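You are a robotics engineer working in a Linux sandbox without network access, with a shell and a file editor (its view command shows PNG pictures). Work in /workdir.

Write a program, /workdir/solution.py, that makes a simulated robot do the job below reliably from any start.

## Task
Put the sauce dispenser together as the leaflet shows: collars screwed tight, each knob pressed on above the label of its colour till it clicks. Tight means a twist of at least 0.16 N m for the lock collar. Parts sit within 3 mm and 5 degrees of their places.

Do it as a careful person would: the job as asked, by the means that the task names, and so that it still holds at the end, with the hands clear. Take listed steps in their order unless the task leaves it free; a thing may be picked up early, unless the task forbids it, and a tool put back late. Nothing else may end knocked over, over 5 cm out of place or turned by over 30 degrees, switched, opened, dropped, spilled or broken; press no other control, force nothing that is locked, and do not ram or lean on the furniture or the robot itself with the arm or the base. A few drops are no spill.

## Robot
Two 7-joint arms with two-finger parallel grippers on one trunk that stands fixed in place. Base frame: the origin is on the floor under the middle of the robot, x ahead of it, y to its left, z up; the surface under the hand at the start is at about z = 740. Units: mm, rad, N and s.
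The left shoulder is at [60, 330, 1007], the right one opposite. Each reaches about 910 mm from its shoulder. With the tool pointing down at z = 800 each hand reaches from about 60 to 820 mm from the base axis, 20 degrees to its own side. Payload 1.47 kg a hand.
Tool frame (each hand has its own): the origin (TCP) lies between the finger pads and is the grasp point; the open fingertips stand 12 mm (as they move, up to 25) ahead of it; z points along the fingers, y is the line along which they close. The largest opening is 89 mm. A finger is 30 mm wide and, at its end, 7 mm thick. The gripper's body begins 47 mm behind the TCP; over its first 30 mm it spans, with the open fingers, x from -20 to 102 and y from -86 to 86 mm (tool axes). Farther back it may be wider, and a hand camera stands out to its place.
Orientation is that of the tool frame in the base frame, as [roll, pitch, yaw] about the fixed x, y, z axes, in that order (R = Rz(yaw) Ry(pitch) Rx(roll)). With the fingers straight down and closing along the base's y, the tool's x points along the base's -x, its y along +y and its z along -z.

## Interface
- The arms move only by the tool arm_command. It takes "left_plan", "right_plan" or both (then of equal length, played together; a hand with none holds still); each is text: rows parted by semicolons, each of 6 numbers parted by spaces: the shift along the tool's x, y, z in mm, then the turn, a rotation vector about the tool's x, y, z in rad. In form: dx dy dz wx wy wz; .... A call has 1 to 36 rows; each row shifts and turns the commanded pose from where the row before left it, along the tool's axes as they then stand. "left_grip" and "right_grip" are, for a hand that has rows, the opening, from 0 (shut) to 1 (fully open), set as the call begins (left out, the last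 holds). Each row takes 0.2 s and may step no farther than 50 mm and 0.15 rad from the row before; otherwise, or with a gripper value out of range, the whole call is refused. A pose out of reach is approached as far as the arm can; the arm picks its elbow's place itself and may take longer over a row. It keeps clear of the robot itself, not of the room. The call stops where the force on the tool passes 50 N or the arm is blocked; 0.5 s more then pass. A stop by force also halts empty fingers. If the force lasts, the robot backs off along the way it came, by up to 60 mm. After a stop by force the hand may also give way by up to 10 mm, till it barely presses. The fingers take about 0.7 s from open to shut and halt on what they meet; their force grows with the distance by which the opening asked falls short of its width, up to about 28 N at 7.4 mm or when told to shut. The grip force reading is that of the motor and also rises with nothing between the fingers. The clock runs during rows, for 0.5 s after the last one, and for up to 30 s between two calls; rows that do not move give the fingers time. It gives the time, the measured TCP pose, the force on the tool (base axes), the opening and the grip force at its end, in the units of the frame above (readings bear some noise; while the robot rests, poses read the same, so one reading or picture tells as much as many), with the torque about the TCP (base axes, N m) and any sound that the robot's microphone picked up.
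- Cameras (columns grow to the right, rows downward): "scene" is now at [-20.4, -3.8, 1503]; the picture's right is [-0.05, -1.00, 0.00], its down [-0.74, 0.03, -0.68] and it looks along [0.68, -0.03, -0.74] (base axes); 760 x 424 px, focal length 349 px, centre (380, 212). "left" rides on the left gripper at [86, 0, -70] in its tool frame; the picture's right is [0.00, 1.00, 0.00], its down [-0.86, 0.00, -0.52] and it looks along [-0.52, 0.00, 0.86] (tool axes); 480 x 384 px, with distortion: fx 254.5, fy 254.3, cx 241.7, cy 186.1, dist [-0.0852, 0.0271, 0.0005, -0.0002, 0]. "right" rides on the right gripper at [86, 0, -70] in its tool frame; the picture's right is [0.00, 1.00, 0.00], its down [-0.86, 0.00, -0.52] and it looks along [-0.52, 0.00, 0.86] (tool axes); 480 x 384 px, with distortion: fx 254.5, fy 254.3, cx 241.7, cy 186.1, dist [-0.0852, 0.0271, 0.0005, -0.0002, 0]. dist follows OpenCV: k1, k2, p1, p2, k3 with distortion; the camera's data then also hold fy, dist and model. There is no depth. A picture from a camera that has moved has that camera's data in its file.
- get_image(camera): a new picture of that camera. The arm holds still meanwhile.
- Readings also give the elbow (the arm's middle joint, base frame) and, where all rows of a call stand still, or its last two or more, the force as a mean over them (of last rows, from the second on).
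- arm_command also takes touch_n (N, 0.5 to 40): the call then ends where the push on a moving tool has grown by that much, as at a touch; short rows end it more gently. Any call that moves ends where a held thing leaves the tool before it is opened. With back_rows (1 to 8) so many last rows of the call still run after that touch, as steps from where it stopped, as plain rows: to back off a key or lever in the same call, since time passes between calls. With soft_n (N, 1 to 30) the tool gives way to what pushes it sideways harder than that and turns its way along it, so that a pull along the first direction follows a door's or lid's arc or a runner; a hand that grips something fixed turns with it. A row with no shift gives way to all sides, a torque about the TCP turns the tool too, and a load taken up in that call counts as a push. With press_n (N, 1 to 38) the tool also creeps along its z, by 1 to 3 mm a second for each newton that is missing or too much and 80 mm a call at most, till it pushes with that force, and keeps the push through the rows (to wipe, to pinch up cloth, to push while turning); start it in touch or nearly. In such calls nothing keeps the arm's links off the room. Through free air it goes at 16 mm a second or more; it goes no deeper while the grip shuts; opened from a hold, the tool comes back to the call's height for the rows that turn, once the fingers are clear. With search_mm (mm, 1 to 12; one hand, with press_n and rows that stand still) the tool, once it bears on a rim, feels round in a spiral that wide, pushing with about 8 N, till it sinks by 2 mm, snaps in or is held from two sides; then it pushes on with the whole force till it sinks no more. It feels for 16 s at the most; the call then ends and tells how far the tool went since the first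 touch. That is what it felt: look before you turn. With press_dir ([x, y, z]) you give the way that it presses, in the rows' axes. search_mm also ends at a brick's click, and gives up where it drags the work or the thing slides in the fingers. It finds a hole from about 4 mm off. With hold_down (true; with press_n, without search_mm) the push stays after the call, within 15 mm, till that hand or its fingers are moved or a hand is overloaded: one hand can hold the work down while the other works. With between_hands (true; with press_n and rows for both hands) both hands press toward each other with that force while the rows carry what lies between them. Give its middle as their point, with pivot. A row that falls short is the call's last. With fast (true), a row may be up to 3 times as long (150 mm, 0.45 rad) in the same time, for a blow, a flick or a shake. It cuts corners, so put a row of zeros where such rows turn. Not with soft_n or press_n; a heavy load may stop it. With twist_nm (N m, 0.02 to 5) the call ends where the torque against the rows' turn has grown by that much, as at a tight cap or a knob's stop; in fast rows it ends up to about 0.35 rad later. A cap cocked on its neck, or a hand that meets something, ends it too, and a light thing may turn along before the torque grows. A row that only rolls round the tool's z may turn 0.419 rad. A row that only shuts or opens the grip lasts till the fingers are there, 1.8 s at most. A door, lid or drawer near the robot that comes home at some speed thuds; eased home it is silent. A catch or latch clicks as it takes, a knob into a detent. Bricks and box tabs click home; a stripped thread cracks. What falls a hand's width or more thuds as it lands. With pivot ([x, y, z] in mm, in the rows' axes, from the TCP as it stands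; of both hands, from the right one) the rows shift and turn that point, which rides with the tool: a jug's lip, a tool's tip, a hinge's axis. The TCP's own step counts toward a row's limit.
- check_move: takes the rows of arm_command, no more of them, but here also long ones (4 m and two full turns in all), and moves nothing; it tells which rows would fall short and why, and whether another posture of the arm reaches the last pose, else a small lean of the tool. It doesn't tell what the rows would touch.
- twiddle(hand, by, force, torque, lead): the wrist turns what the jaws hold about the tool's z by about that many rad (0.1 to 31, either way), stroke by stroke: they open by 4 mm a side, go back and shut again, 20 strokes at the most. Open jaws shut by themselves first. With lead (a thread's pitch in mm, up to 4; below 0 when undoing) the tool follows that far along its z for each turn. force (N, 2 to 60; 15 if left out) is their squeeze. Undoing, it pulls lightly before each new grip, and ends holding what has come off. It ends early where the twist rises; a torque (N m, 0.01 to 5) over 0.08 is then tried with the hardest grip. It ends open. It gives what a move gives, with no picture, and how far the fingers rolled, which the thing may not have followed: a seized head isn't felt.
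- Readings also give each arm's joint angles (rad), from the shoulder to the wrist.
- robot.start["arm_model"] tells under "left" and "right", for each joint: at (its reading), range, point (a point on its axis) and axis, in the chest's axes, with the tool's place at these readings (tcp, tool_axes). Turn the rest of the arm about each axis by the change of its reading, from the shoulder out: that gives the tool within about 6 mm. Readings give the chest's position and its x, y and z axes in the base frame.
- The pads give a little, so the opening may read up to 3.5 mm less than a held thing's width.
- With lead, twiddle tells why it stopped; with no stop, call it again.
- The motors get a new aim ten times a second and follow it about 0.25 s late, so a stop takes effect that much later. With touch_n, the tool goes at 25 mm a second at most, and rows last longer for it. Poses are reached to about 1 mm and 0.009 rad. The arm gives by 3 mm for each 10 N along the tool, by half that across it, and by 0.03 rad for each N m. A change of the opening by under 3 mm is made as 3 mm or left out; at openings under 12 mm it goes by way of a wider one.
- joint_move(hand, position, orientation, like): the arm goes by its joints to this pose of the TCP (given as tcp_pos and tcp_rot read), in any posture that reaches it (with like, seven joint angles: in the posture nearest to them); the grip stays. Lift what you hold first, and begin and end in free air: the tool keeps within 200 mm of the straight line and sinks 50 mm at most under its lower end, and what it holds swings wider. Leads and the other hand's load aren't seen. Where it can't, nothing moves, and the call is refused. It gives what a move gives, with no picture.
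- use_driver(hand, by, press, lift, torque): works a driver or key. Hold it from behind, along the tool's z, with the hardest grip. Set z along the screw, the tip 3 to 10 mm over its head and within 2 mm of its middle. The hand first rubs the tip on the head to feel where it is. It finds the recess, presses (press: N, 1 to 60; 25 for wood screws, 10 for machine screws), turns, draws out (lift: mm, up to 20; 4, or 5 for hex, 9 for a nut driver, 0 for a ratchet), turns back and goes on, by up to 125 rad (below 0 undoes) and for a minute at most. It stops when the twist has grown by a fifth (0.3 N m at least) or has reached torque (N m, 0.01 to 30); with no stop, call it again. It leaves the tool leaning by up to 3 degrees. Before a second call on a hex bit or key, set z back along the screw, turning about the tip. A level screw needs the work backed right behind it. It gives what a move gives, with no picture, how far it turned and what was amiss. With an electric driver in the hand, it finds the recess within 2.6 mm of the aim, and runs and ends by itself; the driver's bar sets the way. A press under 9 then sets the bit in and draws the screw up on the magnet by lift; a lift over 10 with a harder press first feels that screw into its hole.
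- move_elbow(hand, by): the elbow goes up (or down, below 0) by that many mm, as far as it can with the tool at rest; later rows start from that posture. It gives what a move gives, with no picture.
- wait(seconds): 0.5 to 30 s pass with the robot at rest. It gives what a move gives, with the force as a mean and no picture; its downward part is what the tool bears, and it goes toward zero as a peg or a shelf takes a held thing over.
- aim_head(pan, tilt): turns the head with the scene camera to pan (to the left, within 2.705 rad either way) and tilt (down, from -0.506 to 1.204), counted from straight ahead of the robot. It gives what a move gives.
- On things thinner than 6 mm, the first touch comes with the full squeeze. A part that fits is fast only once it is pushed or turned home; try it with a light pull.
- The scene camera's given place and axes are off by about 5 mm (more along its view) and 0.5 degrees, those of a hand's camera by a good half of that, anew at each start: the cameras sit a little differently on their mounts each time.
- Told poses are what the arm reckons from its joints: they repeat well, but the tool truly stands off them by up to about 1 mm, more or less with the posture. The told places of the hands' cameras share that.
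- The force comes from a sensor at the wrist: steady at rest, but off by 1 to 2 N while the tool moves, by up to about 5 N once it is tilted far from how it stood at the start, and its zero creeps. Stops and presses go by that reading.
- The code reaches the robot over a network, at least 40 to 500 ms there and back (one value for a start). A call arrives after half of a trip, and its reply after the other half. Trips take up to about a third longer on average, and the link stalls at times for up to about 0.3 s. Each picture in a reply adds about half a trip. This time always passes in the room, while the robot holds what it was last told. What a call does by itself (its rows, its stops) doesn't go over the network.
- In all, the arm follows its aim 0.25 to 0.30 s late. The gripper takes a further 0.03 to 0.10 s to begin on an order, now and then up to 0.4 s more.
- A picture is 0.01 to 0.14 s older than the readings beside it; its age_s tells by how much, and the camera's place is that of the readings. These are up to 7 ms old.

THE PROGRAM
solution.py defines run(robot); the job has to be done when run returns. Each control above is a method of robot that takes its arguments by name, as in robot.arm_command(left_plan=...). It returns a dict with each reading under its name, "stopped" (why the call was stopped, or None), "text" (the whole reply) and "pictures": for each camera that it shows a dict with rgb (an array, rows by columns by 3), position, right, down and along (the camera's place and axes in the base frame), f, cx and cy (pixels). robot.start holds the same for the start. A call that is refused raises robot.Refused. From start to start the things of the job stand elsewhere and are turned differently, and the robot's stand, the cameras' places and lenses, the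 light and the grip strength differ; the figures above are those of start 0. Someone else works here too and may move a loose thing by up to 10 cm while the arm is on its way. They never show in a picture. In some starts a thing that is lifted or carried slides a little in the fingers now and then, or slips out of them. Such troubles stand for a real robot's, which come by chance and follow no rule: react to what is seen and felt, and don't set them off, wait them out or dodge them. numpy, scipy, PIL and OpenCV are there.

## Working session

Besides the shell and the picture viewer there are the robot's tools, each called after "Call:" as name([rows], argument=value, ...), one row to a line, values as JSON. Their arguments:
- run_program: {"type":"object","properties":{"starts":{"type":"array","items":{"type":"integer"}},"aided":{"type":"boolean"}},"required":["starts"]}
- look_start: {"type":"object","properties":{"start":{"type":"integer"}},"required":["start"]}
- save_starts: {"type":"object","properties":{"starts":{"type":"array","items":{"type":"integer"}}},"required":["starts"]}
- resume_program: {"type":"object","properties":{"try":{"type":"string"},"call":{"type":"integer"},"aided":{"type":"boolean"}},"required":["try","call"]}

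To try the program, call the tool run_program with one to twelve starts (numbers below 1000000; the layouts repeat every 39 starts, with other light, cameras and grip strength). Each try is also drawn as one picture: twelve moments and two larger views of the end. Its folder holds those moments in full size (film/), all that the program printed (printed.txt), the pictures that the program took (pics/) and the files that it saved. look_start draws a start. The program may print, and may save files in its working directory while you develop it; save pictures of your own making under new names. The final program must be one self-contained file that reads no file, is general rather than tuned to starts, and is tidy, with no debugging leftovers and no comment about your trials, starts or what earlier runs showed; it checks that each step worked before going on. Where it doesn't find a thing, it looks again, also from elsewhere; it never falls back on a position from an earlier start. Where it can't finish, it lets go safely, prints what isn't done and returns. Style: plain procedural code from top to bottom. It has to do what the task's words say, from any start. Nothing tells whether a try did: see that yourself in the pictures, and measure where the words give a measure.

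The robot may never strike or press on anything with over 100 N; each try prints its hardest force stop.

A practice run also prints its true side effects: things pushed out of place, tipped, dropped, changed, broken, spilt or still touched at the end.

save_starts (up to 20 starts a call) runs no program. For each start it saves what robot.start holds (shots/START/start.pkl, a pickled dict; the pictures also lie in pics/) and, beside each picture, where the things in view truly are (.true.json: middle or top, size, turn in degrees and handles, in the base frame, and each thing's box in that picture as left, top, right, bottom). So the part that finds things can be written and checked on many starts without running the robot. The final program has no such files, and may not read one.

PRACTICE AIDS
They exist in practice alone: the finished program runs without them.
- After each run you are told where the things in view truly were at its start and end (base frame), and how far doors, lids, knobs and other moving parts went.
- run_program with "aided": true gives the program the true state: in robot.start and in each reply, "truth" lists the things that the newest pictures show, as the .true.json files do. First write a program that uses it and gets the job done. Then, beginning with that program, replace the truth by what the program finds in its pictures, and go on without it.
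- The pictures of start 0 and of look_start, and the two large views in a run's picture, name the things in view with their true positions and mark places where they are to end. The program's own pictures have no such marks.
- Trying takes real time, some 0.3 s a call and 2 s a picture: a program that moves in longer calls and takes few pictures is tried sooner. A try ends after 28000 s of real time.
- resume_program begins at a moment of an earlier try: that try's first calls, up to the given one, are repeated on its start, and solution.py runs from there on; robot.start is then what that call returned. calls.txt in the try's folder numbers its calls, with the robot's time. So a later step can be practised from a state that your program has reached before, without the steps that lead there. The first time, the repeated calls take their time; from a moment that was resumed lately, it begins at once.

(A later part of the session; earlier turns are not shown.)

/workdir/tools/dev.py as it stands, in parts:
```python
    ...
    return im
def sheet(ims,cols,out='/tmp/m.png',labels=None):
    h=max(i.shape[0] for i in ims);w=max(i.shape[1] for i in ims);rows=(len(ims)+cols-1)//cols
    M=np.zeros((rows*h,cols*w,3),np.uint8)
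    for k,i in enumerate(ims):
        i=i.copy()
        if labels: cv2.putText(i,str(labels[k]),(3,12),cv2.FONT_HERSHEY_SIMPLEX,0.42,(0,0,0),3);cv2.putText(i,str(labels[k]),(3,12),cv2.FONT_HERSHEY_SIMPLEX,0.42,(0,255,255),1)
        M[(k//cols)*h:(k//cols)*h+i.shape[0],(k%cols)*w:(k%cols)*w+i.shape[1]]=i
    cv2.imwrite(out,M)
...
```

Call:
run_program(starts=[212,213,214,215,216,217,218,219,220,221,222,223])

```text
start 212: the program ran to its end; ended at 692 s after 453 calls; force stops 0; side effects: none; picture: runs/036_start212/film.png
truly, at the start (base frame, mm): sauce dispenser middle [629.0, -53.0, 784.0], turned 165.0 degrees; spout lid middle [661.0, 218.0, 777.0], turned -90.0 degrees; pump barrel middle [710.0, 105.0, 799.0], turned -90.0 degrees; valve ball middle [426.0, 238.0, 748.0], turned -90.0 degrees; pump spring middle [560.0, 86.0, 764.0], turned -157.0 degrees; pump plunger middle [635.0, 105.0, 791.0], turned -90.0 degrees; spout lid middle [661.0, -378.0, 777.0], turned -90.0 degrees; pump barrel middle [710.0, -265.0, 799.0], turned -90.0 degrees; valve ball middle [517.0, -335.0, 752.0], turned -91.0 degrees; pump spring middle [594.0, -268.0, 764.0], turned -15.0 degrees; pump plunger middle [635.0, -265.0, 791.0], turned -90.0 degrees; lock collar middle [527.0, 184.0, 752.0], turned -153.0 degrees; red pump knob middle [530.0, 250.0, 755.0], turned -90.0 degrees; lock collar middle [560.0, -350.0, 752.0], turned -90.0 degrees; yellow pump knob middle [450.0, -361.0, 751.0], turned 109.0 degrees; cane basket middle [545.0, -578.0, 760.0], turned -90.0 degrees
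truly, at the end (base frame, mm): sauce dispenser middle [529.0, -50.0, 784.0], turned 164.0 degrees; spout lid middle [592.0, -52.0, 854.0], turned 164.0 degrees; pump barrel middle [589.0, -65.0, 812.0], turned 164.0 degrees; pump plunger middle [589.0, -65.0, 874.0], turned -109.0 degrees; spout lid middle [475.0, -19.0, 854.0], turned 163.0 degrees; pump barrel middle [472.0, -32.0, 812.0], turned -17.0 degrees; pump plunger middle [472.0, -31.0, 874.0], turned -64.0 degrees; lock collar middle [589.0, -65.0, 864.0], turned -144.0 degrees; red pump knob middle [589.0, -65.0, 924.0], turned -45.0 degrees; lock collar middle [472.0, -32.0, 864.0], turned 3.0 degrees; yellow pump knob middle [472.0, -31.0, 924.0], turned 154.0 degrees; teal t-shirt middle [708.0, 409.0, 788.0], its own corners (two of the hem, then the upper outer ends) [[716.0, 315.0, 748.0], [689.0, 419.0, 746.0], [837.0, 328.0, 756.0], [648.0, 340.0, 745.0]], the middle of its top edge [740.0, 519.0, 749.0], 12% lying open; red napkin middle [573.0, -595.0, 765.0], its own corners [[520.0, -503.0, 746.0], [520.0, -648.0, 747.0], [600.0, -687.0, 789.0], [634.0, -507.0, 746.0]], 35% lying open; cane basket middle [545.0, -578.0, 760.0], turned -90.0 degrees; laundry basket middle [730.0, 417.0, 782.0], turned -90.0 degrees; second pump tray middle [620.0, -335.0, 753.0], turned -90.0 degrees
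The dispenser is assembled.

start 213: the program ran to its end; ended at 691 s after 458 calls; force stops 0; side effects: none; picture: runs/036_start213/film.png
truly, at the start (base frame, mm): sauce dispenser middle [697.0, -127.0, 784.0], turned -94.0 degrees; spout lid middle [761.0, 168.0, 777.0], turned -90.0 degrees; pump barrel middle [612.0, 53.0, 799.0], turned -65.0 degrees; valve ball middle [519.0, 145.0, 748.0], turned -73.0 degrees; pump spring middle [760.0, 32.0, 764.0], turned 69.0 degrees; pump plunger middle [714.0, 78.0, 791.0], turned 134.0 degrees; spout lid middle [761.0, -428.0, 777.0], turned -90.0 degrees; pump barrel middle [810.0, -315.0, 799.0], turned -90.0 degrees; valve ball middle [617.0, -398.0, 752.0], turned -106.0 degrees; pump spring middle [665.0, -310.0, 764.0], turned -90.0 degrees; pump plunger middle [623.0, -306.0, 791.0], turned 156.0 degrees; lock collar middle [625.0, 310.0, 748.0], turned -76.0 degrees; red pump knob middle [561.0, 199.0, 751.0], turned -55.0 degrees; lock collar middle [619.0, -451.0, 752.0], turned 43.0 degrees; yellow pump knob middle [536.0, -425.0, 751.0], turned 151.0 degrees; first pump tray middle [720.0, 125.0, 753.0], turned -90.0 degrees
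truly, at the end (base frame, mm): sauce dispenser middle [580.0, -127.0, 784.0], turned -94.0 degrees; spout lid middle [569.0, -66.0, 854.0], turned -95.0 degrees; pump barrel middle [585.0, -68.0, 812.0], turned -95.0 degrees; pump plunger middle [584.0, -68.0, 874.0], turned 112.0 degrees; spout lid middle [562.0, -186.0, 854.0], turned -95.0 degrees; pump barrel middle [577.0, -187.0, 812.0], turned -4.0 degrees; pump plunger middle [577.0, -187.0, 874.0], turned 168.0 degrees; lock collar middle [585.0, -68.0, 864.0], turned 48.0 degrees; red pump knob middle [584.0, -68.0, 924.0], turned -88.0 degrees; lock collar middle [577.0, -187.0, 864.0], turned 138.0 degrees; yellow pump knob middle [577.0, -187.0, 924.0], turned 177.0 degrees; cane basket middle [645.0, -628.0, 760.0], turned -90.0 degrees; red napkin middle [673.0, -645.0, 765.0], its own corners [[620.0, -553.0, 746.0], [620.0, -698.0, 747.0], [699.0, -738.0, 789.0], [734.0, -557.0, 746.0]], 35% lying open; second pump tray middle [720.0, -385.0, 753.0], turned -90.0 degrees; teal t-shirt middle [808.0, 359.0, 788.0], its own corners (two of the hem, then the upper outer ends) [[816.0, 265.0, 748.0], [789.0, 369.0, 746.0], [937.0, 278.0, 756.0], [748.0, 290.0, 745.0]], the middle of its top edge [840.0, 469.0, 749.0], 12% lying open; laundry basket middle [830.0, 367.0, 782.0], turned -90.0 degrees
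The dispenser is assembled.

start 214: the program ran to its end; ended at 882 s after 454 calls; force stops 0; side effects: none; picture: runs/036_start214/film.png
truly, at the start (base frame, mm): sauce dispenser middle [614.0, -29.0, 784.0], turned 99.0 degrees; spout lid middle [661.0, 268.0, 777.0], turned -90.0 degrees; pump barrel middle [710.0, 155.0, 799.0], turned -90.0 degrees; valve ball middle [407.0, 298.0, 748.0], turned 77.0 degrees; pump spring middle [508.0, 134.0, 764.0], turned -176.0 degrees; pump plunger middle [571.0, 144.0, 791.0], turned -98.0 degrees; spout lid middle [661.0, -328.0, 777.0], turned -90.0 degrees; pump barrel middle [710.0, -215.0, 799.0], turned -90.0 degrees; valve ball middle [550.0, -255.0, 752.0], turned -23.0 degrees; pump spring middle [591.0, -194.0, 764.0], turned -111.0 degrees; pump plunger middle [635.0, -215.0, 791.0], turned -90.0 degrees; lock collar middle [472.0, 383.0, 748.0], turned -48.0 degrees; red pump knob middle [527.0, 255.0, 755.0], turned 37.0 degrees; lock collar middle [560.0, -300.0, 752.0], turned -90.0 degrees; yellow pump knob middle [505.0, -317.0, 755.0], turned 13.0 degrees; second pump tray middle [620.0, -285.0, 753.0], turned -90.0 degrees
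truly, at the end (base frame, mm): sauce dispenser middle [543.0, -32.0, 784.0], turned 98.0 degrees; spout lid middle [566.0, -89.0, 854.0], turned 97.0 degrees; pump barrel middle [553.0, -91.0, 812.0], turned -83.0 degrees; pump plunger middle [553.0, -91.0, 874.0], turned -122.0 degrees; spout lid middle [548.0, 30.0, 854.0], turned 97.0 degrees; pump barrel middle [536.0, 28.0, 812.0], turned -83.0 degrees; pump plunger middle [536.0, 28.0, 874.0], turned -70.0 degrees; lock collar middle [553.0, -91.0, 864.0], turned 71.0 degrees; red pump knob middle [553.0, -91.0, 924.0], turned 1.0 degrees; lock collar middle [536.0, 28.0, 864.0], turned -61.0 degrees; yellow pump knob middle [536.0, 28.0, 924.0], turned 51.0 degrees; teal t-shirt middle [708.0, 459.0, 788.0], its own corners (two of the hem, then the upper outer ends) [[716.0, 365.0, 748.0], [689.0, 469.0, 746.0], [837.0, 378.0, 756.0], [648.0, 390.0, 745.0]], the middle of its top edge [740.0, 569.0, 749.0], 12% lying open; red napkin middle [573.0, -545.0, 765.0], its own corners [[520.0, -453.0, 746.0], [520.0, -598.0, 747.0], [600.0, -637.0, 789.0], [634.0, -457.0, 746.0]], 35% lying open; cane basket middle [545.0, -528.0, 760.0], turned -90.0 degrees; laundry basket middle [730.0, 467.0, 782.0], turned -90.0 degrees; second pump tray middle [620.0, -285.0, 753.0], turned -90.0 degrees
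The dispenser is assembled.

start 215: the program ran to its end; ended at 1141 s after 559 calls; force stops 0; side effects: none; picture: runs/036_start215/film.png
truly, at the start (base frame, mm): sauce dispenser middle [679.0, -81.0, 784.0], turned -91.0 degrees; spout lid middle [761.0, 218.0, 777.0], turned -90.0 degrees; pump barrel middle [810.0, 105.0, 799.0], turned -90.0 degrees; valve ball middle [610.0, 253.0, 752.0], turned -141.0 degrees; pump spring middle [611.0, 90.0, 764.0], turned -137.0 degrees; pump plunger middle [729.0, 135.0, 791.0], turned 179.0 degrees; spout lid middle [761.0, -378.0, 777.0], turned -90.0 degrees; pump barrel middle [768.0, -251.0, 799.0], turned 149.0 degrees; valve ball middle [613.0, -342.0, 752.0], turned -19.0 degrees; pump spring middle [665.0, -260.0, 764.0], turned -90.0 degrees; pump plunger middle [605.0, -261.0, 791.0], turned 12.0 degrees; lock collar middle [537.0, 135.0, 748.0], turned -1.0 degrees; red pump knob middle [613.0, 339.0, 751.0], turned 30.0 degrees; lock collar middle [660.0, -350.0, 752.0], turned -90.0 degrees; yellow pump knob middle [558.0, -345.0, 751.0], turned 120.0 degrees
truly, at the end (base frame, mm): sauce dispenser middle [620.0, -77.0, 784.0], turned -91.0 degrees; spout lid middle [607.0, -16.0, 854.0], turned -92.0 degrees; pump barrel middle [622.0, -17.0, 812.0], turned 178.0 degrees; pump plunger middle [623.0, -17.0, 874.0], turned 162.0 degrees; spout lid middle [606.0, -136.0, 854.0], turned -92.0 degrees; pump barrel middle [620.0, -136.0, 812.0], turned 178.0 degrees; pump plunger middle [621.0, -136.0, 874.0], turned 25.0 degrees; lock collar middle [622.0, -17.0, 864.0], turned 158.0 degrees; red pump knob middle [623.0, -17.0, 924.0], turned 135.0 degrees; lock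 collar middle [620.0, -136.0, 864.0], turned 30.0 degrees; yellow pump knob middle [621.0, -136.0, 924.0], turned 148.0 degrees; cane basket middle [645.0, -578.0, 760.0], turned -90.0 degrees; red napkin middle [673.0, -595.0, 765.0], its own corners [[620.0, -503.0, 746.0], [620.0, -648.0, 747.0], [700.0, -688.0, 789.0], [734.0, -507.0, 746.0]], 35% lying open; teal t-shirt middle [808.0, 409.0, 788.0], its own corners (two of the hem, then the upper outer ends) [[816.0, 315.0, 748.0], [789.0, 419.0, 746.0], [937.0, 328.0, 756.0], [748.0, 340.0, 745.0]], the middle of its top edge [840.0, 519.0, 749.0], 12% lying open; second pump tray middle [720.0, -335.0, 753.0], turned -90.0 degrees; laundry basket middle [830.0, 417.0, 782.0], turned -90.0 degrees
red pump: the lid slipped out of the fingers
red pump: the plunger slipped out of the fingers
red pump: the collar is not where it was
The dispenser is assembled.

start 216: the program ran to its end; ended at 885 s after 501 calls; force stops 0; side effects: none; picture: runs/036_start216/film.png
truly, at the start (base frame, mm): sauce dispenser middle [606.0, -134.0, 784.0], turned 166.0 degrees; spout lid middle [661.0, 168.0, 777.0], turned -90.0 degrees; pump barrel middle [710.0, 55.0, 799.0], turned -90.0 degrees; valve ball middle [509.0, 315.0, 748.0], turned -50.0 degrees; pump spring middle [534.0, 60.0, 764.0], turned -131.0 degrees; pump plunger middle [635.0, 55.0, 791.0], turned -90.0 degrees; spout lid middle [661.0, -428.0, 777.0], turned -90.0 degrees; pump barrel middle [508.0, -326.0, 799.0], turned -45.0 degrees; valve ball middle [497.0, -375.0, 752.0], turned 89.0 degrees; pump spring middle [683.0, -291.0, 764.0], turned 59.0 degrees; pump plunger middle [775.0, -391.0, 787.0], turned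 -82.0 degrees; lock collar middle [523.0, 138.0, 752.0], turned 56.0 degrees; red pump knob middle [422.0, 198.0, 751.0], turned 32.0 degrees; lock collar middle [515.0, -432.0, 752.0], turned 176.0 degrees; yellow pump knob middle [437.0, -359.0, 751.0], turned -50.0 degrees; first pump tray middle [620.0, 125.0, 753.0], turned -90.0 degrees
truly, at the end (base frame, mm): sauce dispenser middle [504.0, -83.0, 784.0], turned 165.0 degrees; spout lid middle [566.0, -84.0, 854.0], turned 164.0 degrees; pump barrel middle [563.0, -97.0, 812.0], turned 163.0 degrees; pump plunger middle [563.0, -97.0, 874.0], turned -122.0 degrees; spout lid middle [450.0, -53.0, 854.0], turned 164.0 degrees; pump barrel middle [447.0, -65.0, 812.0], turned -17.0 degrees; pump plunger middle [447.0, -66.0, 874.0], turned -38.0 degrees; lock collar middle [563.0, -97.0, 864.0], turned -26.0 degrees; red pump knob middle [563.0, -97.0, 924.0], turned 17.0 degrees; lock collar middle [447.0, -65.0, 864.0], turned -135.0 degrees; yellow pump knob middle [447.0, -66.0, 924.0], turned -30.0 degrees; teal t-shirt middle [708.0, 359.0, 788.0], its own corners (two of the hem, then the upper outer ends) [[716.0, 265.0, 748.0], [689.0, 369.0, 746.0], [837.0, 278.0, 756.0], [648.0, 290.0, 745.0]], the middle of its top edge [740.0, 469.0, 749.0], 12% lying open; second pump tray middle [620.0, -385.0, 753.0], turned -90.0 degrees; red napkin middle [573.0, -645.0, 765.0], its own corners [[520.0, -553.0, 746.0], [520.0, -698.0, 747.0], [599.0, -737.0, 789.0], [634.0, -557.0, 746.0]], 35% lying open; cane basket middle [545.0, -628.0, 760.0], turned -90.0 degrees; laundry basket middle [730.0, 367.0, 782.0], turned -90.0 degrees
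yellow pump: the knob is not where it was
The dispenser is assembled.

start 217: the program ran to its end; ended at 1018 s after 532 calls; force stops 0; side effects: none; picture: runs/036_start217/film.png
truly, at the start (base frame, mm): sauce dispenser middle [687.0, 24.0, 784.0], turned 179.0 degrees; spout lid middle [761.0, 318.0, 777.0], turned -90.0 degrees; pump barrel middle [810.0, 205.0, 799.0], turned -90.0 degrees; valve ball middle [555.0, 424.0, 748.0], turned 76.0 degrees; pump spring middle [628.0, 205.0, 764.0], turned 36.0 degrees; pump plunger middle [682.0, 219.0, 791.0], turned 116.0 degrees; spout lid middle [767.0, -275.0, 777.0], turned -87.0 degrees; pump barrel middle [810.0, -159.0, 799.0], turned -87.0 degrees; valve ball middle [602.0, -259.0, 752.0], turned -12.0 degrees; pump spring middle [604.0, -173.0, 764.0], turned 127.0 degrees; pump plunger middle [692.0, -150.0, 791.0], turned 91.0 degrees; lock collar middle [511.0, 266.0, 748.0], turned 97.0 degrees; red pump knob middle [617.0, 447.0, 751.0], turned 178.0 degrees; lock collar middle [664.0, -252.0, 752.0], turned -87.0 degrees; yellow pump knob middle [638.0, -313.0, 755.0], turned -87.0 degrees; second pump tray middle [724.0, -234.0, 753.0], turned -87.0 degrees
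truly, at the end (base frame, mm): sauce dispenser middle [603.0, 66.0, 784.0], turned 179.0 degrees; spout lid middle [664.0, 79.0, 854.0], turned 178.0 degrees; pump barrel middle [664.0, 65.0, 812.0], turned -92.0 degrees; pump plunger middle [665.0, 64.0, 874.0], turned 53.0 degrees; spout lid middle [544.0, 82.0, 854.0], turned 179.0 degrees; pump barrel middle [544.0, 68.0, 812.0], turned -91.0 degrees; lock collar middle [664.0, 65.0, 864.0], turned -134.0 degrees; red pump knob middle [665.0, 64.0, 924.0], turned 85.0 degrees; lock collar middle [544.0, 68.0, 864.0], turned 7.0 degrees; yellow pump knob middle [545.0, 67.0, 924.0], turned -148.0 degrees; red napkin middle [673.0, -495.0, 765.0], its own corners [[620.0, -403.0, 746.0], [620.0, -548.0, 747.0], [700.0, -588.0, 789.0], [734.0, -407.0, 746.0]], 35% lying open; cane basket middle [645.0, -478.0, 760.0], turned -90.0 degrees; teal t-shirt middle [808.0, 509.0, 788.0], its own corners (two of the hem, then the upper outer ends) [[816.0, 415.0, 748.0], [789.0, 519.0, 746.0], [937.0, 428.0, 756.0], [748.0, 440.0, 745.0]], the middle of its top edge [840.0, 619.0, 749.0], 12% lying open; laundry basket middle [830.0, 517.0, 782.0], turned -90.0 degrees; first pump tray middle [720.0, 275.0, 753.0], turned -90.0 degrees; second pump tray middle [724.0, -234.0, 753.0], turned -87.0 degrees
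red pump: the knob slipped out of the fingers
The dispenser is assembled.

start 218: the program ran to its end; ended at 804 s after 478 calls; force stops 0; side effects: none; picture: runs/036_start218/film.png
truly, at the start (base frame, mm): sauce dispenser middle [536.0, 80.0, 784.0], turned -170.0 degrees; spout lid middle [661.0, 368.0, 777.0], turned -90.0 degrees; pump barrel middle [710.0, 255.0, 799.0], turned -90.0 degrees; valve ball middle [529.0, 341.0, 752.0], turned 38.0 degrees; pump spring middle [715.0, 201.0, 760.0], turned -124.0 degrees; pump plunger middle [635.0, 255.0, 791.0], turned -90.0 degrees; spout lid middle [661.0, -228.0, 777.0], turned -90.0 degrees; pump barrel middle [710.0, -115.0, 799.0], turned -90.0 degrees; valve ball middle [543.0, -282.0, 752.0], turned 0.0 degrees; pump spring middle [565.0, -110.0, 764.0], turned -90.0 degrees; pump plunger middle [635.0, -115.0, 791.0], turned -90.0 degrees; lock collar middle [401.0, 314.0, 748.0], turned -115.0 degrees; red pump knob middle [515.0, 401.0, 755.0], turned -155.0 degrees; lock collar middle [452.0, -158.0, 748.0], turned 44.0 degrees; yellow pump knob middle [452.0, -240.0, 751.0], turned -18.0 degrees; second pump tray middle [620.0, -185.0, 753.0], turned -90.0 degrees
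truly, at the end (base frame, mm): sauce dispenser middle [536.0, 80.0, 784.0], turned -170.0 degrees; spout lid middle [593.0, 104.0, 854.0], turned -172.0 degrees; pump barrel middle [595.0, 91.0, 812.0], turned -172.0 degrees; pump plunger middle [595.0, 91.0, 874.0], turned -112.0 degrees; spout lid middle [474.0, 84.0, 854.0], turned -172.0 degrees; pump barrel middle [476.0, 71.0, 812.0], turned 8.0 degrees; pump plunger middle [477.0, 71.0, 874.0], turned -67.0 degrees; lock collar middle [595.0, 91.0, 864.0], turned -10.0 degrees; red pump knob middle [595.0, 91.0, 924.0], turned 94.0 degrees; lock collar middle [476.0, 71.0, 864.0], turned -88.0 degrees; yellow pump knob middle [477.0, 71.0, 924.0], turned 37.0 degrees; red napkin middle [573.0, -445.0, 765.0], its own corners [[520.0, -353.0, 746.0], [520.0, -498.0, 747.0], [600.0, -537.0, 789.0], [634.0, -357.0, 746.0]], 35% lying open; cane basket middle [545.0, -428.0, 760.0], turned -90.0 degrees; teal t-shirt middle [707.0, 559.0, 788.0], its own corners (two of the hem, then the upper outer ends) [[716.0, 465.0, 748.0], [689.0, 569.0, 746.0], [836.0, 478.0, 756.0], [648.0, 490.0, 745.0]], the middle of its top edge [740.0, 669.0, 749.0], 12% lying open; laundry basket middle [730.0, 567.0, 782.0], turned -90.0 degrees; first pump tray middle [620.0, 325.0, 753.0], turned -90.0 degrees
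yellow pump: the lid is not where it was
The dispenser is assembled.

start 219: the program ran to its end; ended at 735 s after 449 calls; force stops 0; side effects: none; picture: runs/036_start219/film.png
truly, at the start (base frame, mm): sauce dispenser middle [622.0, 71.0, 784.0], turned -91.0 degrees; spout lid middle [712.0, 372.0, 777.0], turned -90.0 degrees; pump barrel middle [762.0, 259.0, 799.0], turned -90.0 degrees; valve ball middle [559.0, 332.0, 752.0], turned 165.0 degrees; pump spring middle [549.0, 235.0, 764.0], turned 139.0 degrees; pump plunger middle [663.0, 238.0, 791.0], turned 148.0 degrees; spout lid middle [711.0, -228.0, 777.0], turned -90.0 degrees; pump barrel middle [760.0, -115.0, 799.0], turned -90.0 degrees; valve ball middle [547.0, -180.0, 752.0], turned -163.0 degrees; pump spring middle [640.0, -117.0, 764.0], turned 127.0 degrees; pump plunger middle [556.0, -105.0, 791.0], turned -123.0 degrees; lock collar middle [478.0, 385.0, 748.0], turned 162.0 degrees; red pump knob middle [594.0, 506.0, 751.0], turned -104.0 degrees; lock collar middle [574.0, -269.0, 752.0], turned 86.0 degrees; yellow pump knob middle [493.0, -277.0, 751.0], turned 99.0 degrees; second pump tray middle [670.0, -185.0, 753.0], turned -90.0 degrees
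truly, at the end (base frame, mm): sauce dispenser middle [622.0, 71.0, 784.0], turned -91.0 degrees; spout lid middle [610.0, 132.0, 854.0], turned -92.0 degrees; pump barrel middle [625.0, 131.0, 812.0], turned 178.0 degrees; pump plunger middle [625.0, 131.0, 874.0], turned 131.0 degrees; spout lid middle [608.0, 13.0, 854.0], turned -91.0 degrees; pump barrel middle [623.0, 13.0, 812.0], turned -1.0 degrees; pump plunger middle [623.0, 13.0, 874.0], turned -122.0 degrees; lock collar middle [625.0, 131.0, 864.0], turned 64.0 degrees; red pump knob middle [625.0, 131.0, 924.0], turned 61.0 degrees; lock collar middle [623.0, 13.0, 864.0], turned -145.0 degrees; yellow pump knob middle [623.0, 13.0, 924.0], turned 22.0 degrees; red napkin middle [623.0, -445.0, 765.0], its own corners [[570.0, -353.0, 746.0], [570.0, -498.0, 747.0], [650.0, -537.0, 789.0], [684.0, -357.0, 746.0]], 35% lying open; cane basket middle [595.0, -428.0, 760.0], turned -90.0 degrees; teal t-shirt middle [758.0, 559.0, 788.0], its own corners (two of the hem, then the upper outer ends) [[766.0, 465.0, 748.0], [739.0, 569.0, 746.0], [887.0, 478.0, 756.0], [698.0, 490.0, 745.0]], the middle of its top edge [790.0, 669.0, 749.0], 12% lying open; first pump tray middle [671.0, 328.0, 753.0], turned -90.0 degrees; laundry basket middle [780.0, 567.0, 782.0], turned -90.0 degrees
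The dispenser is assembled.

start 220: the program ran to its end; ended at 820 s after 464 calls; force stops 0; side effects: none; picture: runs/036_start220/film.png
truly, at the start (base frame, mm): sauce dispenser middle [613.0, 74.0, 784.0], turned -22.0 degrees; spout lid middle [661.0, 368.0, 777.0], turned -90.0 degrees; pump barrel middle [710.0, 255.0, 799.0], turned -90.0 degrees; valve ball middle [541.0, 505.0, 748.0], turned 151.0 degrees; pump spring middle [570.0, 281.0, 764.0], turned -144.0 degrees; pump plunger middle [500.0, 262.0, 791.0], turned -179.0 degrees; spout lid middle [661.0, -228.0, 777.0], turned -90.0 degrees; pump barrel middle [710.0, -115.0, 799.0], turned -90.0 degrees; valve ball middle [398.0, -193.0, 748.0], turned -15.0 degrees; pump spring middle [578.0, -103.0, 764.0], turned -169.0 degrees; pump plunger middle [521.0, -130.0, 791.0], turned -64.0 degrees; lock collar middle [424.0, 466.0, 748.0], turned -114.0 degrees; red pump knob middle [410.0, 339.0, 751.0], turned -12.0 degrees; lock collar middle [524.0, -249.0, 752.0], turned 158.0 degrees; yellow pump knob middle [446.0, -276.0, 751.0], turned -69.0 degrees; first pump tray middle [620.0, 325.0, 753.0], turned -90.0 degrees
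truly, at the end (base frame, mm): sauce dispenser middle [559.0, 46.0, 784.0], turned -21.0 degrees; spout lid middle [498.0, 55.0, 854.0], turned -23.0 degrees; pump barrel middle [504.0, 68.0, 812.0], turned 157.0 degrees; pump plunger middle [504.0, 68.0, 874.0], turned 158.0 degrees; spout lid middle [611.0, 11.0, 854.0], turned -22.0 degrees; pump barrel middle [616.0, 25.0, 812.0], turned -22.0 degrees; pump plunger middle [617.0, 25.0, 874.0], turned -55.0 degrees; lock collar middle [504.0, 68.0, 864.0], turned 155.0 degrees; red pump knob middle [504.0, 68.0, 924.0], turned -48.0 degrees; lock collar middle [616.0, 25.0, 864.0], turned 85.0 degrees; yellow pump knob middle [617.0, 25.0, 924.0], turned -31.0 degrees; red napkin middle [573.0, -445.0, 765.0], its own corners [[520.0, -353.0, 746.0], [520.0, -498.0, 747.0], [600.0, -537.0, 789.0], [634.0, -357.0, 746.0]], 35% lying open; cane basket middle [545.0, -428.0, 760.0], turned -90.0 degrees; teal t-shirt middle [708.0, 559.0, 788.0], its own corners (two of the hem, then the upper outer ends) [[716.0, 465.0, 748.0], [689.0, 569.0, 746.0], [837.0, 478.0, 756.0], [648.0, 490.0, 745.0]], the middle of its top edge [740.0, 669.0, 749.0], 12% lying open; laundry basket middle [730.0, 567.0, 782.0], turned -90.0 degrees; first pump tray middle [620.0, 325.0, 753.0], turned -90.0 degrees
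The dispenser is assembled.

start 221: the program ran to its end; ended at 1096 s after 585 calls; force stops 0; side effects: none; picture: runs/036_start221/film.png
truly, at the start (base frame, mm): sauce dispenser middle [617.0, -117.0, 784.0], turned 5.0 degrees; spout lid middle [658.0, 162.0, 777.0], turned -86.0 degrees; pump barrel middle [715.0, 53.0, 799.0], turned -86.0 degrees; valve ball middle [500.0, 99.0, 752.0], turned -172.0 degrees; pump spring middle [514.0, 37.0, 764.0], turned -38.0 degrees; pump plunger middle [595.0, 28.0, 791.0], turned 17.0 degrees; spout lid middle [661.0, -428.0, 777.0], turned -90.0 degrees; pump barrel middle [710.0, -315.0, 799.0], turned -90.0 degrees; valve ball middle [437.0, -399.0, 748.0], turned 110.0 degrees; pump spring middle [565.0, -310.0, 764.0], turned -90.0 degrees; pump plunger middle [520.0, -311.0, 791.0], turned 37.0 degrees; lock collar middle [559.0, 127.0, 752.0], turned -86.0 degrees; red pump knob middle [409.0, 185.0, 751.0], turned 73.0 degrees; lock collar middle [507.0, -404.0, 752.0], turned -168.0 degrees; yellow pump knob middle [503.0, -466.0, 755.0], turned 1.0 degrees; first pump tray middle [620.0, 116.0, 753.0], turned -86.0 degrees
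truly, at the end (base frame, mm): sauce dispenser middle [599.0, -94.0, 784.0], turned 3.0 degrees; spout lid middle [539.0, -112.0, 854.0], turned 2.0 degrees; pump barrel middle [539.0, -97.0, 812.0], turned -178.0 degrees; pump plunger middle [539.0, -97.0, 874.0], turned 2.0 degrees; spout lid middle [659.0, -105.0, 854.0], turned 2.0 degrees; pump barrel middle [659.0, -90.0, 812.0], turned 2.0 degrees; pump plunger middle [659.0, -90.0, 874.0], turned 53.0 degrees; lock collar middle [539.0, -97.0, 864.0], turned 171.0 degrees; red pump knob middle [539.0, -97.0, 924.0], turned 37.0 degrees; lock collar middle [659.0, -90.0, 864.0], turned 36.0 degrees; yellow pump knob middle [659.0, -90.0, 924.0], turned -71.0 degrees; teal t-shirt middle [708.0, 359.0, 788.0], its own corners (two of the hem, then the upper outer ends) [[716.0, 265.0, 748.0], [689.0, 369.0, 746.0], [837.0, 278.0, 756.0], [648.0, 290.0, 745.0]], the middle of its top edge [740.0, 469.0, 749.0], 12% lying open; second pump tray middle [620.0, -385.0, 753.0], turned -90.0 degrees; red napkin middle [573.0, -645.0, 765.0], its own corners [[520.0, -553.0, 746.0], [520.0, -698.0, 747.0], [599.0, -737.0, 789.0], [634.0, -557.0, 746.0]], 35% lying open; cane basket middle [545.0, -628.0, 760.0], turned -90.0 degrees; laundry basket middle [730.0, 367.0, 782.0], turned -90.0 degrees
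red pump: the knob slipped out of the fingers
red pump: the knob is not where it was
red pump: the knob is not where it was
The dispenser is assembled.

start 222: the program ran to its end; ended at 823 s after 485 calls; force stops 0; side effects: none; picture: runs/036_start222/film.png
truly, at the start (base frame, mm): sauce dispenser middle [629.0, 21.0, 784.0], turned -86.0 degrees; spout lid middle [711.0, 318.0, 777.0], turned -90.0 degrees; pump barrel middle [760.0, 205.0, 799.0], turned -90.0 degrees; valve ball middle [520.0, 387.0, 748.0], turned 166.0 degrees; pump spring middle [558.0, 192.0, 764.0], turned -83.0 degrees; pump plunger middle [662.0, 181.0, 791.0], turned -151.0 degrees; spout lid middle [711.0, -278.0, 777.0], turned -90.0 degrees; pump barrel middle [760.0, -165.0, 799.0], turned -90.0 degrees; valve ball middle [564.0, -242.0, 752.0], turned 105.0 degrees; pump spring middle [604.0, -176.0, 764.0], turned -7.0 degrees; pump plunger middle [713.0, -188.0, 791.0], turned 96.0 degrees; lock collar middle [463.0, 253.0, 748.0], turned -84.0 degrees; red pump knob middle [468.0, 315.0, 751.0], turned 96.0 degrees; lock collar middle [610.0, -250.0, 752.0], turned -90.0 degrees; yellow pump knob middle [488.0, -328.0, 751.0], turned 34.0 degrees; first pump tray middle [670.0, 275.0, 753.0], turned -90.0 degrees
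truly, at the end (base frame, mm): sauce dispenser middle [629.0, 21.0, 784.0], turned -86.0 degrees; spout lid middle [611.0, 80.0, 854.0], turned -88.0 degrees; pump barrel middle [626.0, 81.0, 812.0], turned -88.0 degrees; pump plunger middle [626.0, 81.0, 874.0], turned -119.0 degrees; spout lid middle [618.0, -40.0, 854.0], turned -88.0 degrees; pump barrel middle [633.0, -39.0, 812.0], turned 2.0 degrees; pump plunger middle [634.0, -39.0, 874.0], turned 114.0 degrees; lock collar middle [626.0, 81.0, 864.0], turned -74.0 degrees; red pump knob middle [626.0, 81.0, 924.0], turned 69.0 degrees; lock collar middle [633.0, -39.0, 864.0], turned -53.0 degrees; yellow pump knob middle [634.0, -39.0, 924.0], turned 67.0 degrees; red napkin middle [623.0, -495.0, 765.0], its own corners [[570.0, -403.0, 746.0], [570.0, -548.0, 747.0], [650.0, -587.0, 789.0], [684.0, -407.0, 746.0]], 35% lying open; cane basket middle [595.0, -478.0, 760.0], turned -90.0 degrees; teal t-shirt middle [758.0, 509.0, 788.0], its own corners (two of the hem, then the upper outer ends) [[766.0, 415.0, 748.0], [739.0, 519.0, 746.0], [887.0, 428.0, 756.0], [698.0, 440.0, 745.0]], the middle of its top edge [790.0, 619.0, 749.0], 12% lying open; laundry basket middle [780.0, 517.0, 782.0], turned -90.0 degrees; first pump tray middle [670.0, 275.0, 753.0], turned -90.0 degrees
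yellow pump: the collar is not where it was
The dispenser is assembled.

start 223: the program ran to its end; ended at 725 s after 459 calls; force stops 0; side effects: none; picture: runs/036_start223/film.png
truly, at the start (base frame, mm): sauce dispenser middle [654.0, -101.0, 784.0], turned 17.0 degrees; spout lid middle [763.0, 192.0, 777.0], turned -89.0 degrees; pump barrel middle [814.0, 80.0, 799.0], turned -89.0 degrees; valve ball middle [523.0, 248.0, 748.0], turned 36.0 degrees; pump spring middle [670.0, 71.0, 764.0], turned -89.0 degrees; pump plunger middle [739.0, 78.0, 791.0], turned -89.0 degrees; spout lid middle [761.0, -378.0, 777.0], turned -90.0 degrees; pump barrel middle [810.0, -265.0, 799.0], turned -90.0 degrees; pump spring middle [665.0, -260.0, 764.0], turned -90.0 degrees; pump plunger middle [747.0, -292.0, 791.0], turned -12.0 degrees; lock collar middle [588.0, 328.0, 748.0], turned 116.0 degrees; red pump knob middle [520.0, 154.0, 751.0], turned -131.0 degrees; lock collar middle [538.0, -417.0, 748.0], turned 58.0 degrees; yellow pump knob middle [562.0, -333.0, 751.0], turned -26.0 degrees; first pump tray middle [723.0, 148.0, 753.0], turned -89.0 degrees
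truly, at the end (base frame, mm): sauce dispenser middle [579.0, -84.0, 784.0], turned 21.0 degrees; spout lid middle [527.0, -119.0, 854.0], turned 19.0 degrees; pump barrel middle [523.0, -106.0, 812.0], turned -71.0 degrees; pump plunger middle [523.0, -107.0, 874.0], turned -116.0 degrees; spout lid middle [640.0, -76.0, 854.0], turned 20.0 degrees; pump barrel middle [635.0, -62.0, 812.0], turned -70.0 degrees; pump plunger middle [635.0, -61.0, 874.0], turned 7.0 degrees; lock collar middle [523.0, -106.0, 864.0], turned 156.0 degrees; red pump knob middle [523.0, -107.0, 924.0], turned -154.0 degrees; lock collar middle [635.0, -62.0, 864.0], turned 56.0 degrees; yellow pump knob middle [635.0, -61.0, 924.0], turned -5.0 degrees; cane basket middle [645.0, -578.0, 760.0], turned -90.0 degrees; red napkin middle [673.0, -595.0, 765.0], its own corners [[620.0, -503.0, 746.0], [620.0, -648.0, 747.0], [700.0, -688.0, 789.0], [734.0, -507.0, 746.0]], 35% lying open; teal t-shirt middle [808.0, 409.0, 788.0], its own corners (two of the hem, then the upper outer ends) [[816.0, 315.0, 748.0], [789.0, 419.0, 746.0], [937.0, 328.0, 756.0], [748.0, 340.0, 745.0]], the middle of its top edge [840.0, 519.0, 749.0], 12% lying open; second pump tray middle [720.0, -335.0, 753.0], turned -90.0 degrees; laundry basket middle [830.0, 417.0, 782.0], turned -90.0 degrees
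The dispenser is assembled.
```

```bash
cd /workdir; cp solution.py /tmp/final_036.py; ls runs/036_start212 runs/036_start212/film | head -40; python3 -c "
import cv2;print(cv2.imread('runs/036_start212/film.png').shape)"
```

```text
runs/036_start212:
calls.txt
film
film.png
pics
printed.txt
solution.py

runs/036_start212/film:
00_0s.png
01_42s.png
02_77s.png
03_103s.png
04_133s.png
05_165s.png
06_218s.png
07_277s.png
08_348s.png
09_430s.png
10_563s.png
11_692s.png
(1000, 1280, 3)
```

View /workdir/runs/036_start215/film.png

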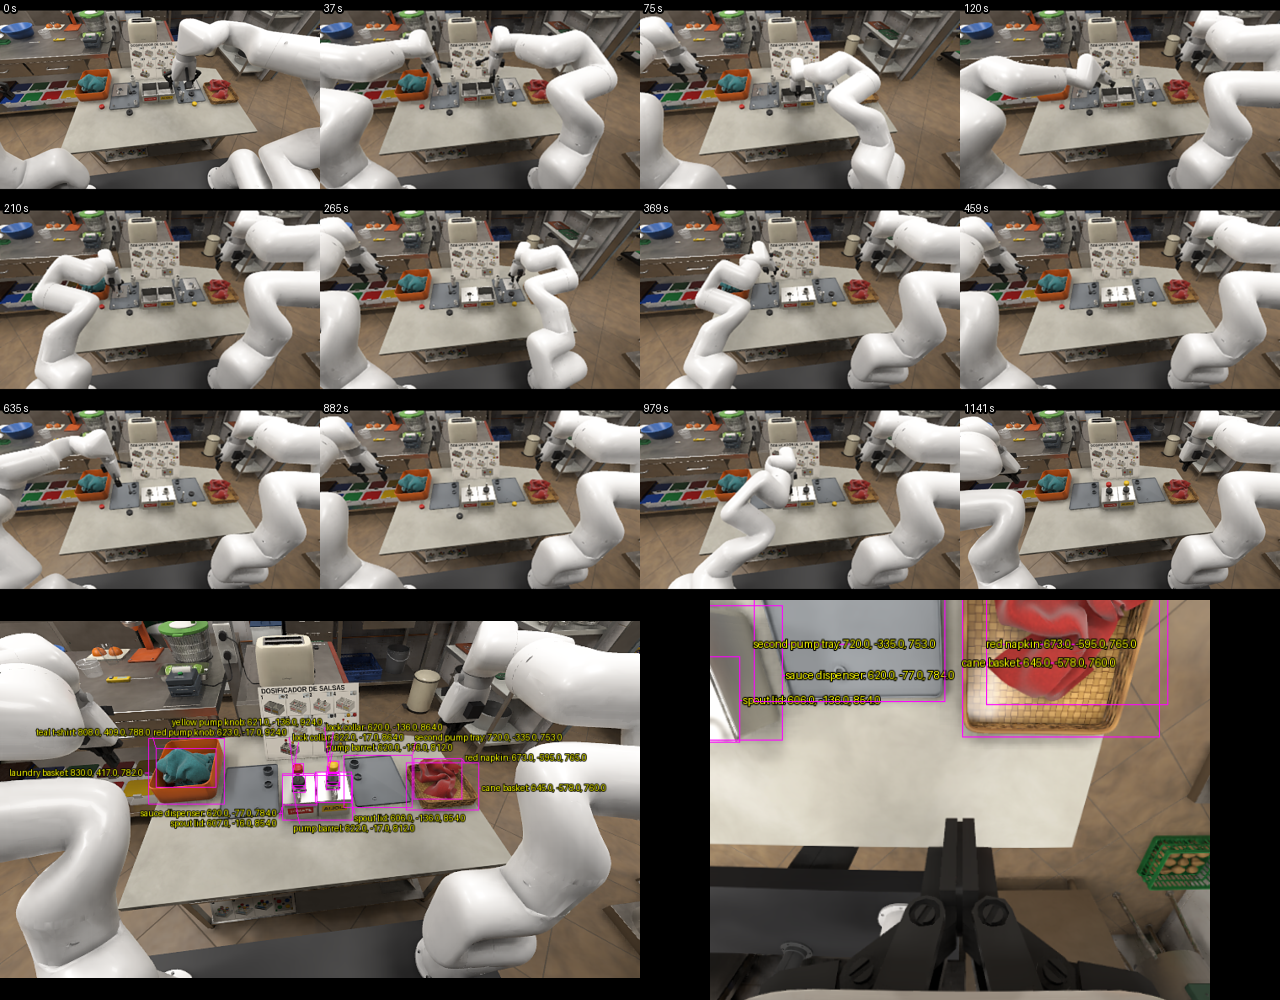

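```bash
cd /workdir; python3 - <<'EOF'
import cv2,glob,numpy as np
ims=[]
for s in range(212,224):
    f=sorted(glob.glob(f'runs/036_start{s}/film/*.png'))[-1];im=cv2.imread(f);h,w=im.shape[:2]
    c=cv2.resize(im[int(.3*h):int(.68*h),int(.3*w):int(.68*w)],None,fx=1.7,fy=1.7,interpolation=cv2.INTER_CUBIC);cv2.putText(c,str(s),(5,22),0,0.8,(0,0,255),2);ims.append(c)
cv2.imwrite('/tmp/m.png',np.vstack([np.hstack(ims[i:i+3]) for i in range(0,12,3)]))
# dispenser x,y,yaw; red knob; yellow knob  (true end values as reported)
R={212:(529,-50,164,589,-65,472,-31),213:(580,-127,-94,584,-68,577,-187),214:(543,-32,98,553,-91,536,28),215:(620,-77,-91,623,-17,621,-136),216:(504,-83,165,563,-97,447,-66),217:(603,66,179,665,64,545,67),218:(536,80,-170,595,91,477,71),219:(622,71,-91,625,131,623,13),220:(559,46,-21,504,68,617,25),221:(599,-94,3,539,-97,659,-90),222:(629,21,-86,626,81,634,-39),223:(579,-84,21,523,-107,635,-61)}
for s,(x,y,a,*k) in R.items():
    a=np.radians(a);M=np.array([[np.cos(a),np.sin(a)],[-np.sin(a),np.cos(a)]]);print(s,(M@(np.array(k[:2])-(x,y))).round(1),(M@(np.array(k[2:])-(x,y))).round(1))
EOF
head -c 600 runs/036_start215/calls.txt; grep -h "tighten True" runs/03[0-5]*/log.txt | sed 's/.*T \[//; s/\].*//' | awk -F, '{print $3}' | sort -n | sed -n '1p;$p'
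```

```text
212 [-61.8  -2.1] [60.  -2.6]
213 [-59.1  -0.1] [60.1  1.2]
214 [-59.8  -1.7] [60.4 -1.4]
215 [-60.   2.] [59.  2.]
216 [-60.6  -1.7] [59.5 -1.7]
217 [-62.    0.9] [58.  0.]
218 [-60.   -0.6] [59.7 -1.4]
219 [-60.   2.] [58.  2.]
220 [-59.2   0.8] [61.7  1.2]
221 [-60.1   0.1] [60.1  0.9]
222 [-60.1   1.2] [60.2  0.8]
223 [-60.5  -1.4] [60.5  1.4]
1 2.9 s joint_move
2 7.8 s joint_move
3 9.0 s arm_command
4 9.5 s get_image
5 10.3 s get_image
6 13.2 s arm_command
7 13.6 s get_image
8 14.3 s get_image
9 17.5 s arm_command
10 18.0 s get_image
11 18.6 s get_image
12 24.7 s arm_command
13 25.1 s get_image
14 25.8 s get_image
15 30.8 s arm_command
16 31.3 s get_image
17 32.0 s get_image
18 37.1 s arm_command
19 37.5 s get_image
20 38.2 s get_image
21 52.8 s check_move
22 57.0 s arm_command
23 57.5 s check_move
24 61.5 s arm_command
25 62.0 s get_image
26 63.0 s check_move
27 66.0 s arm_command
28 69.0 s arm_command
29 70.7 s arm_command
30 73. 0.24
 0.29
```

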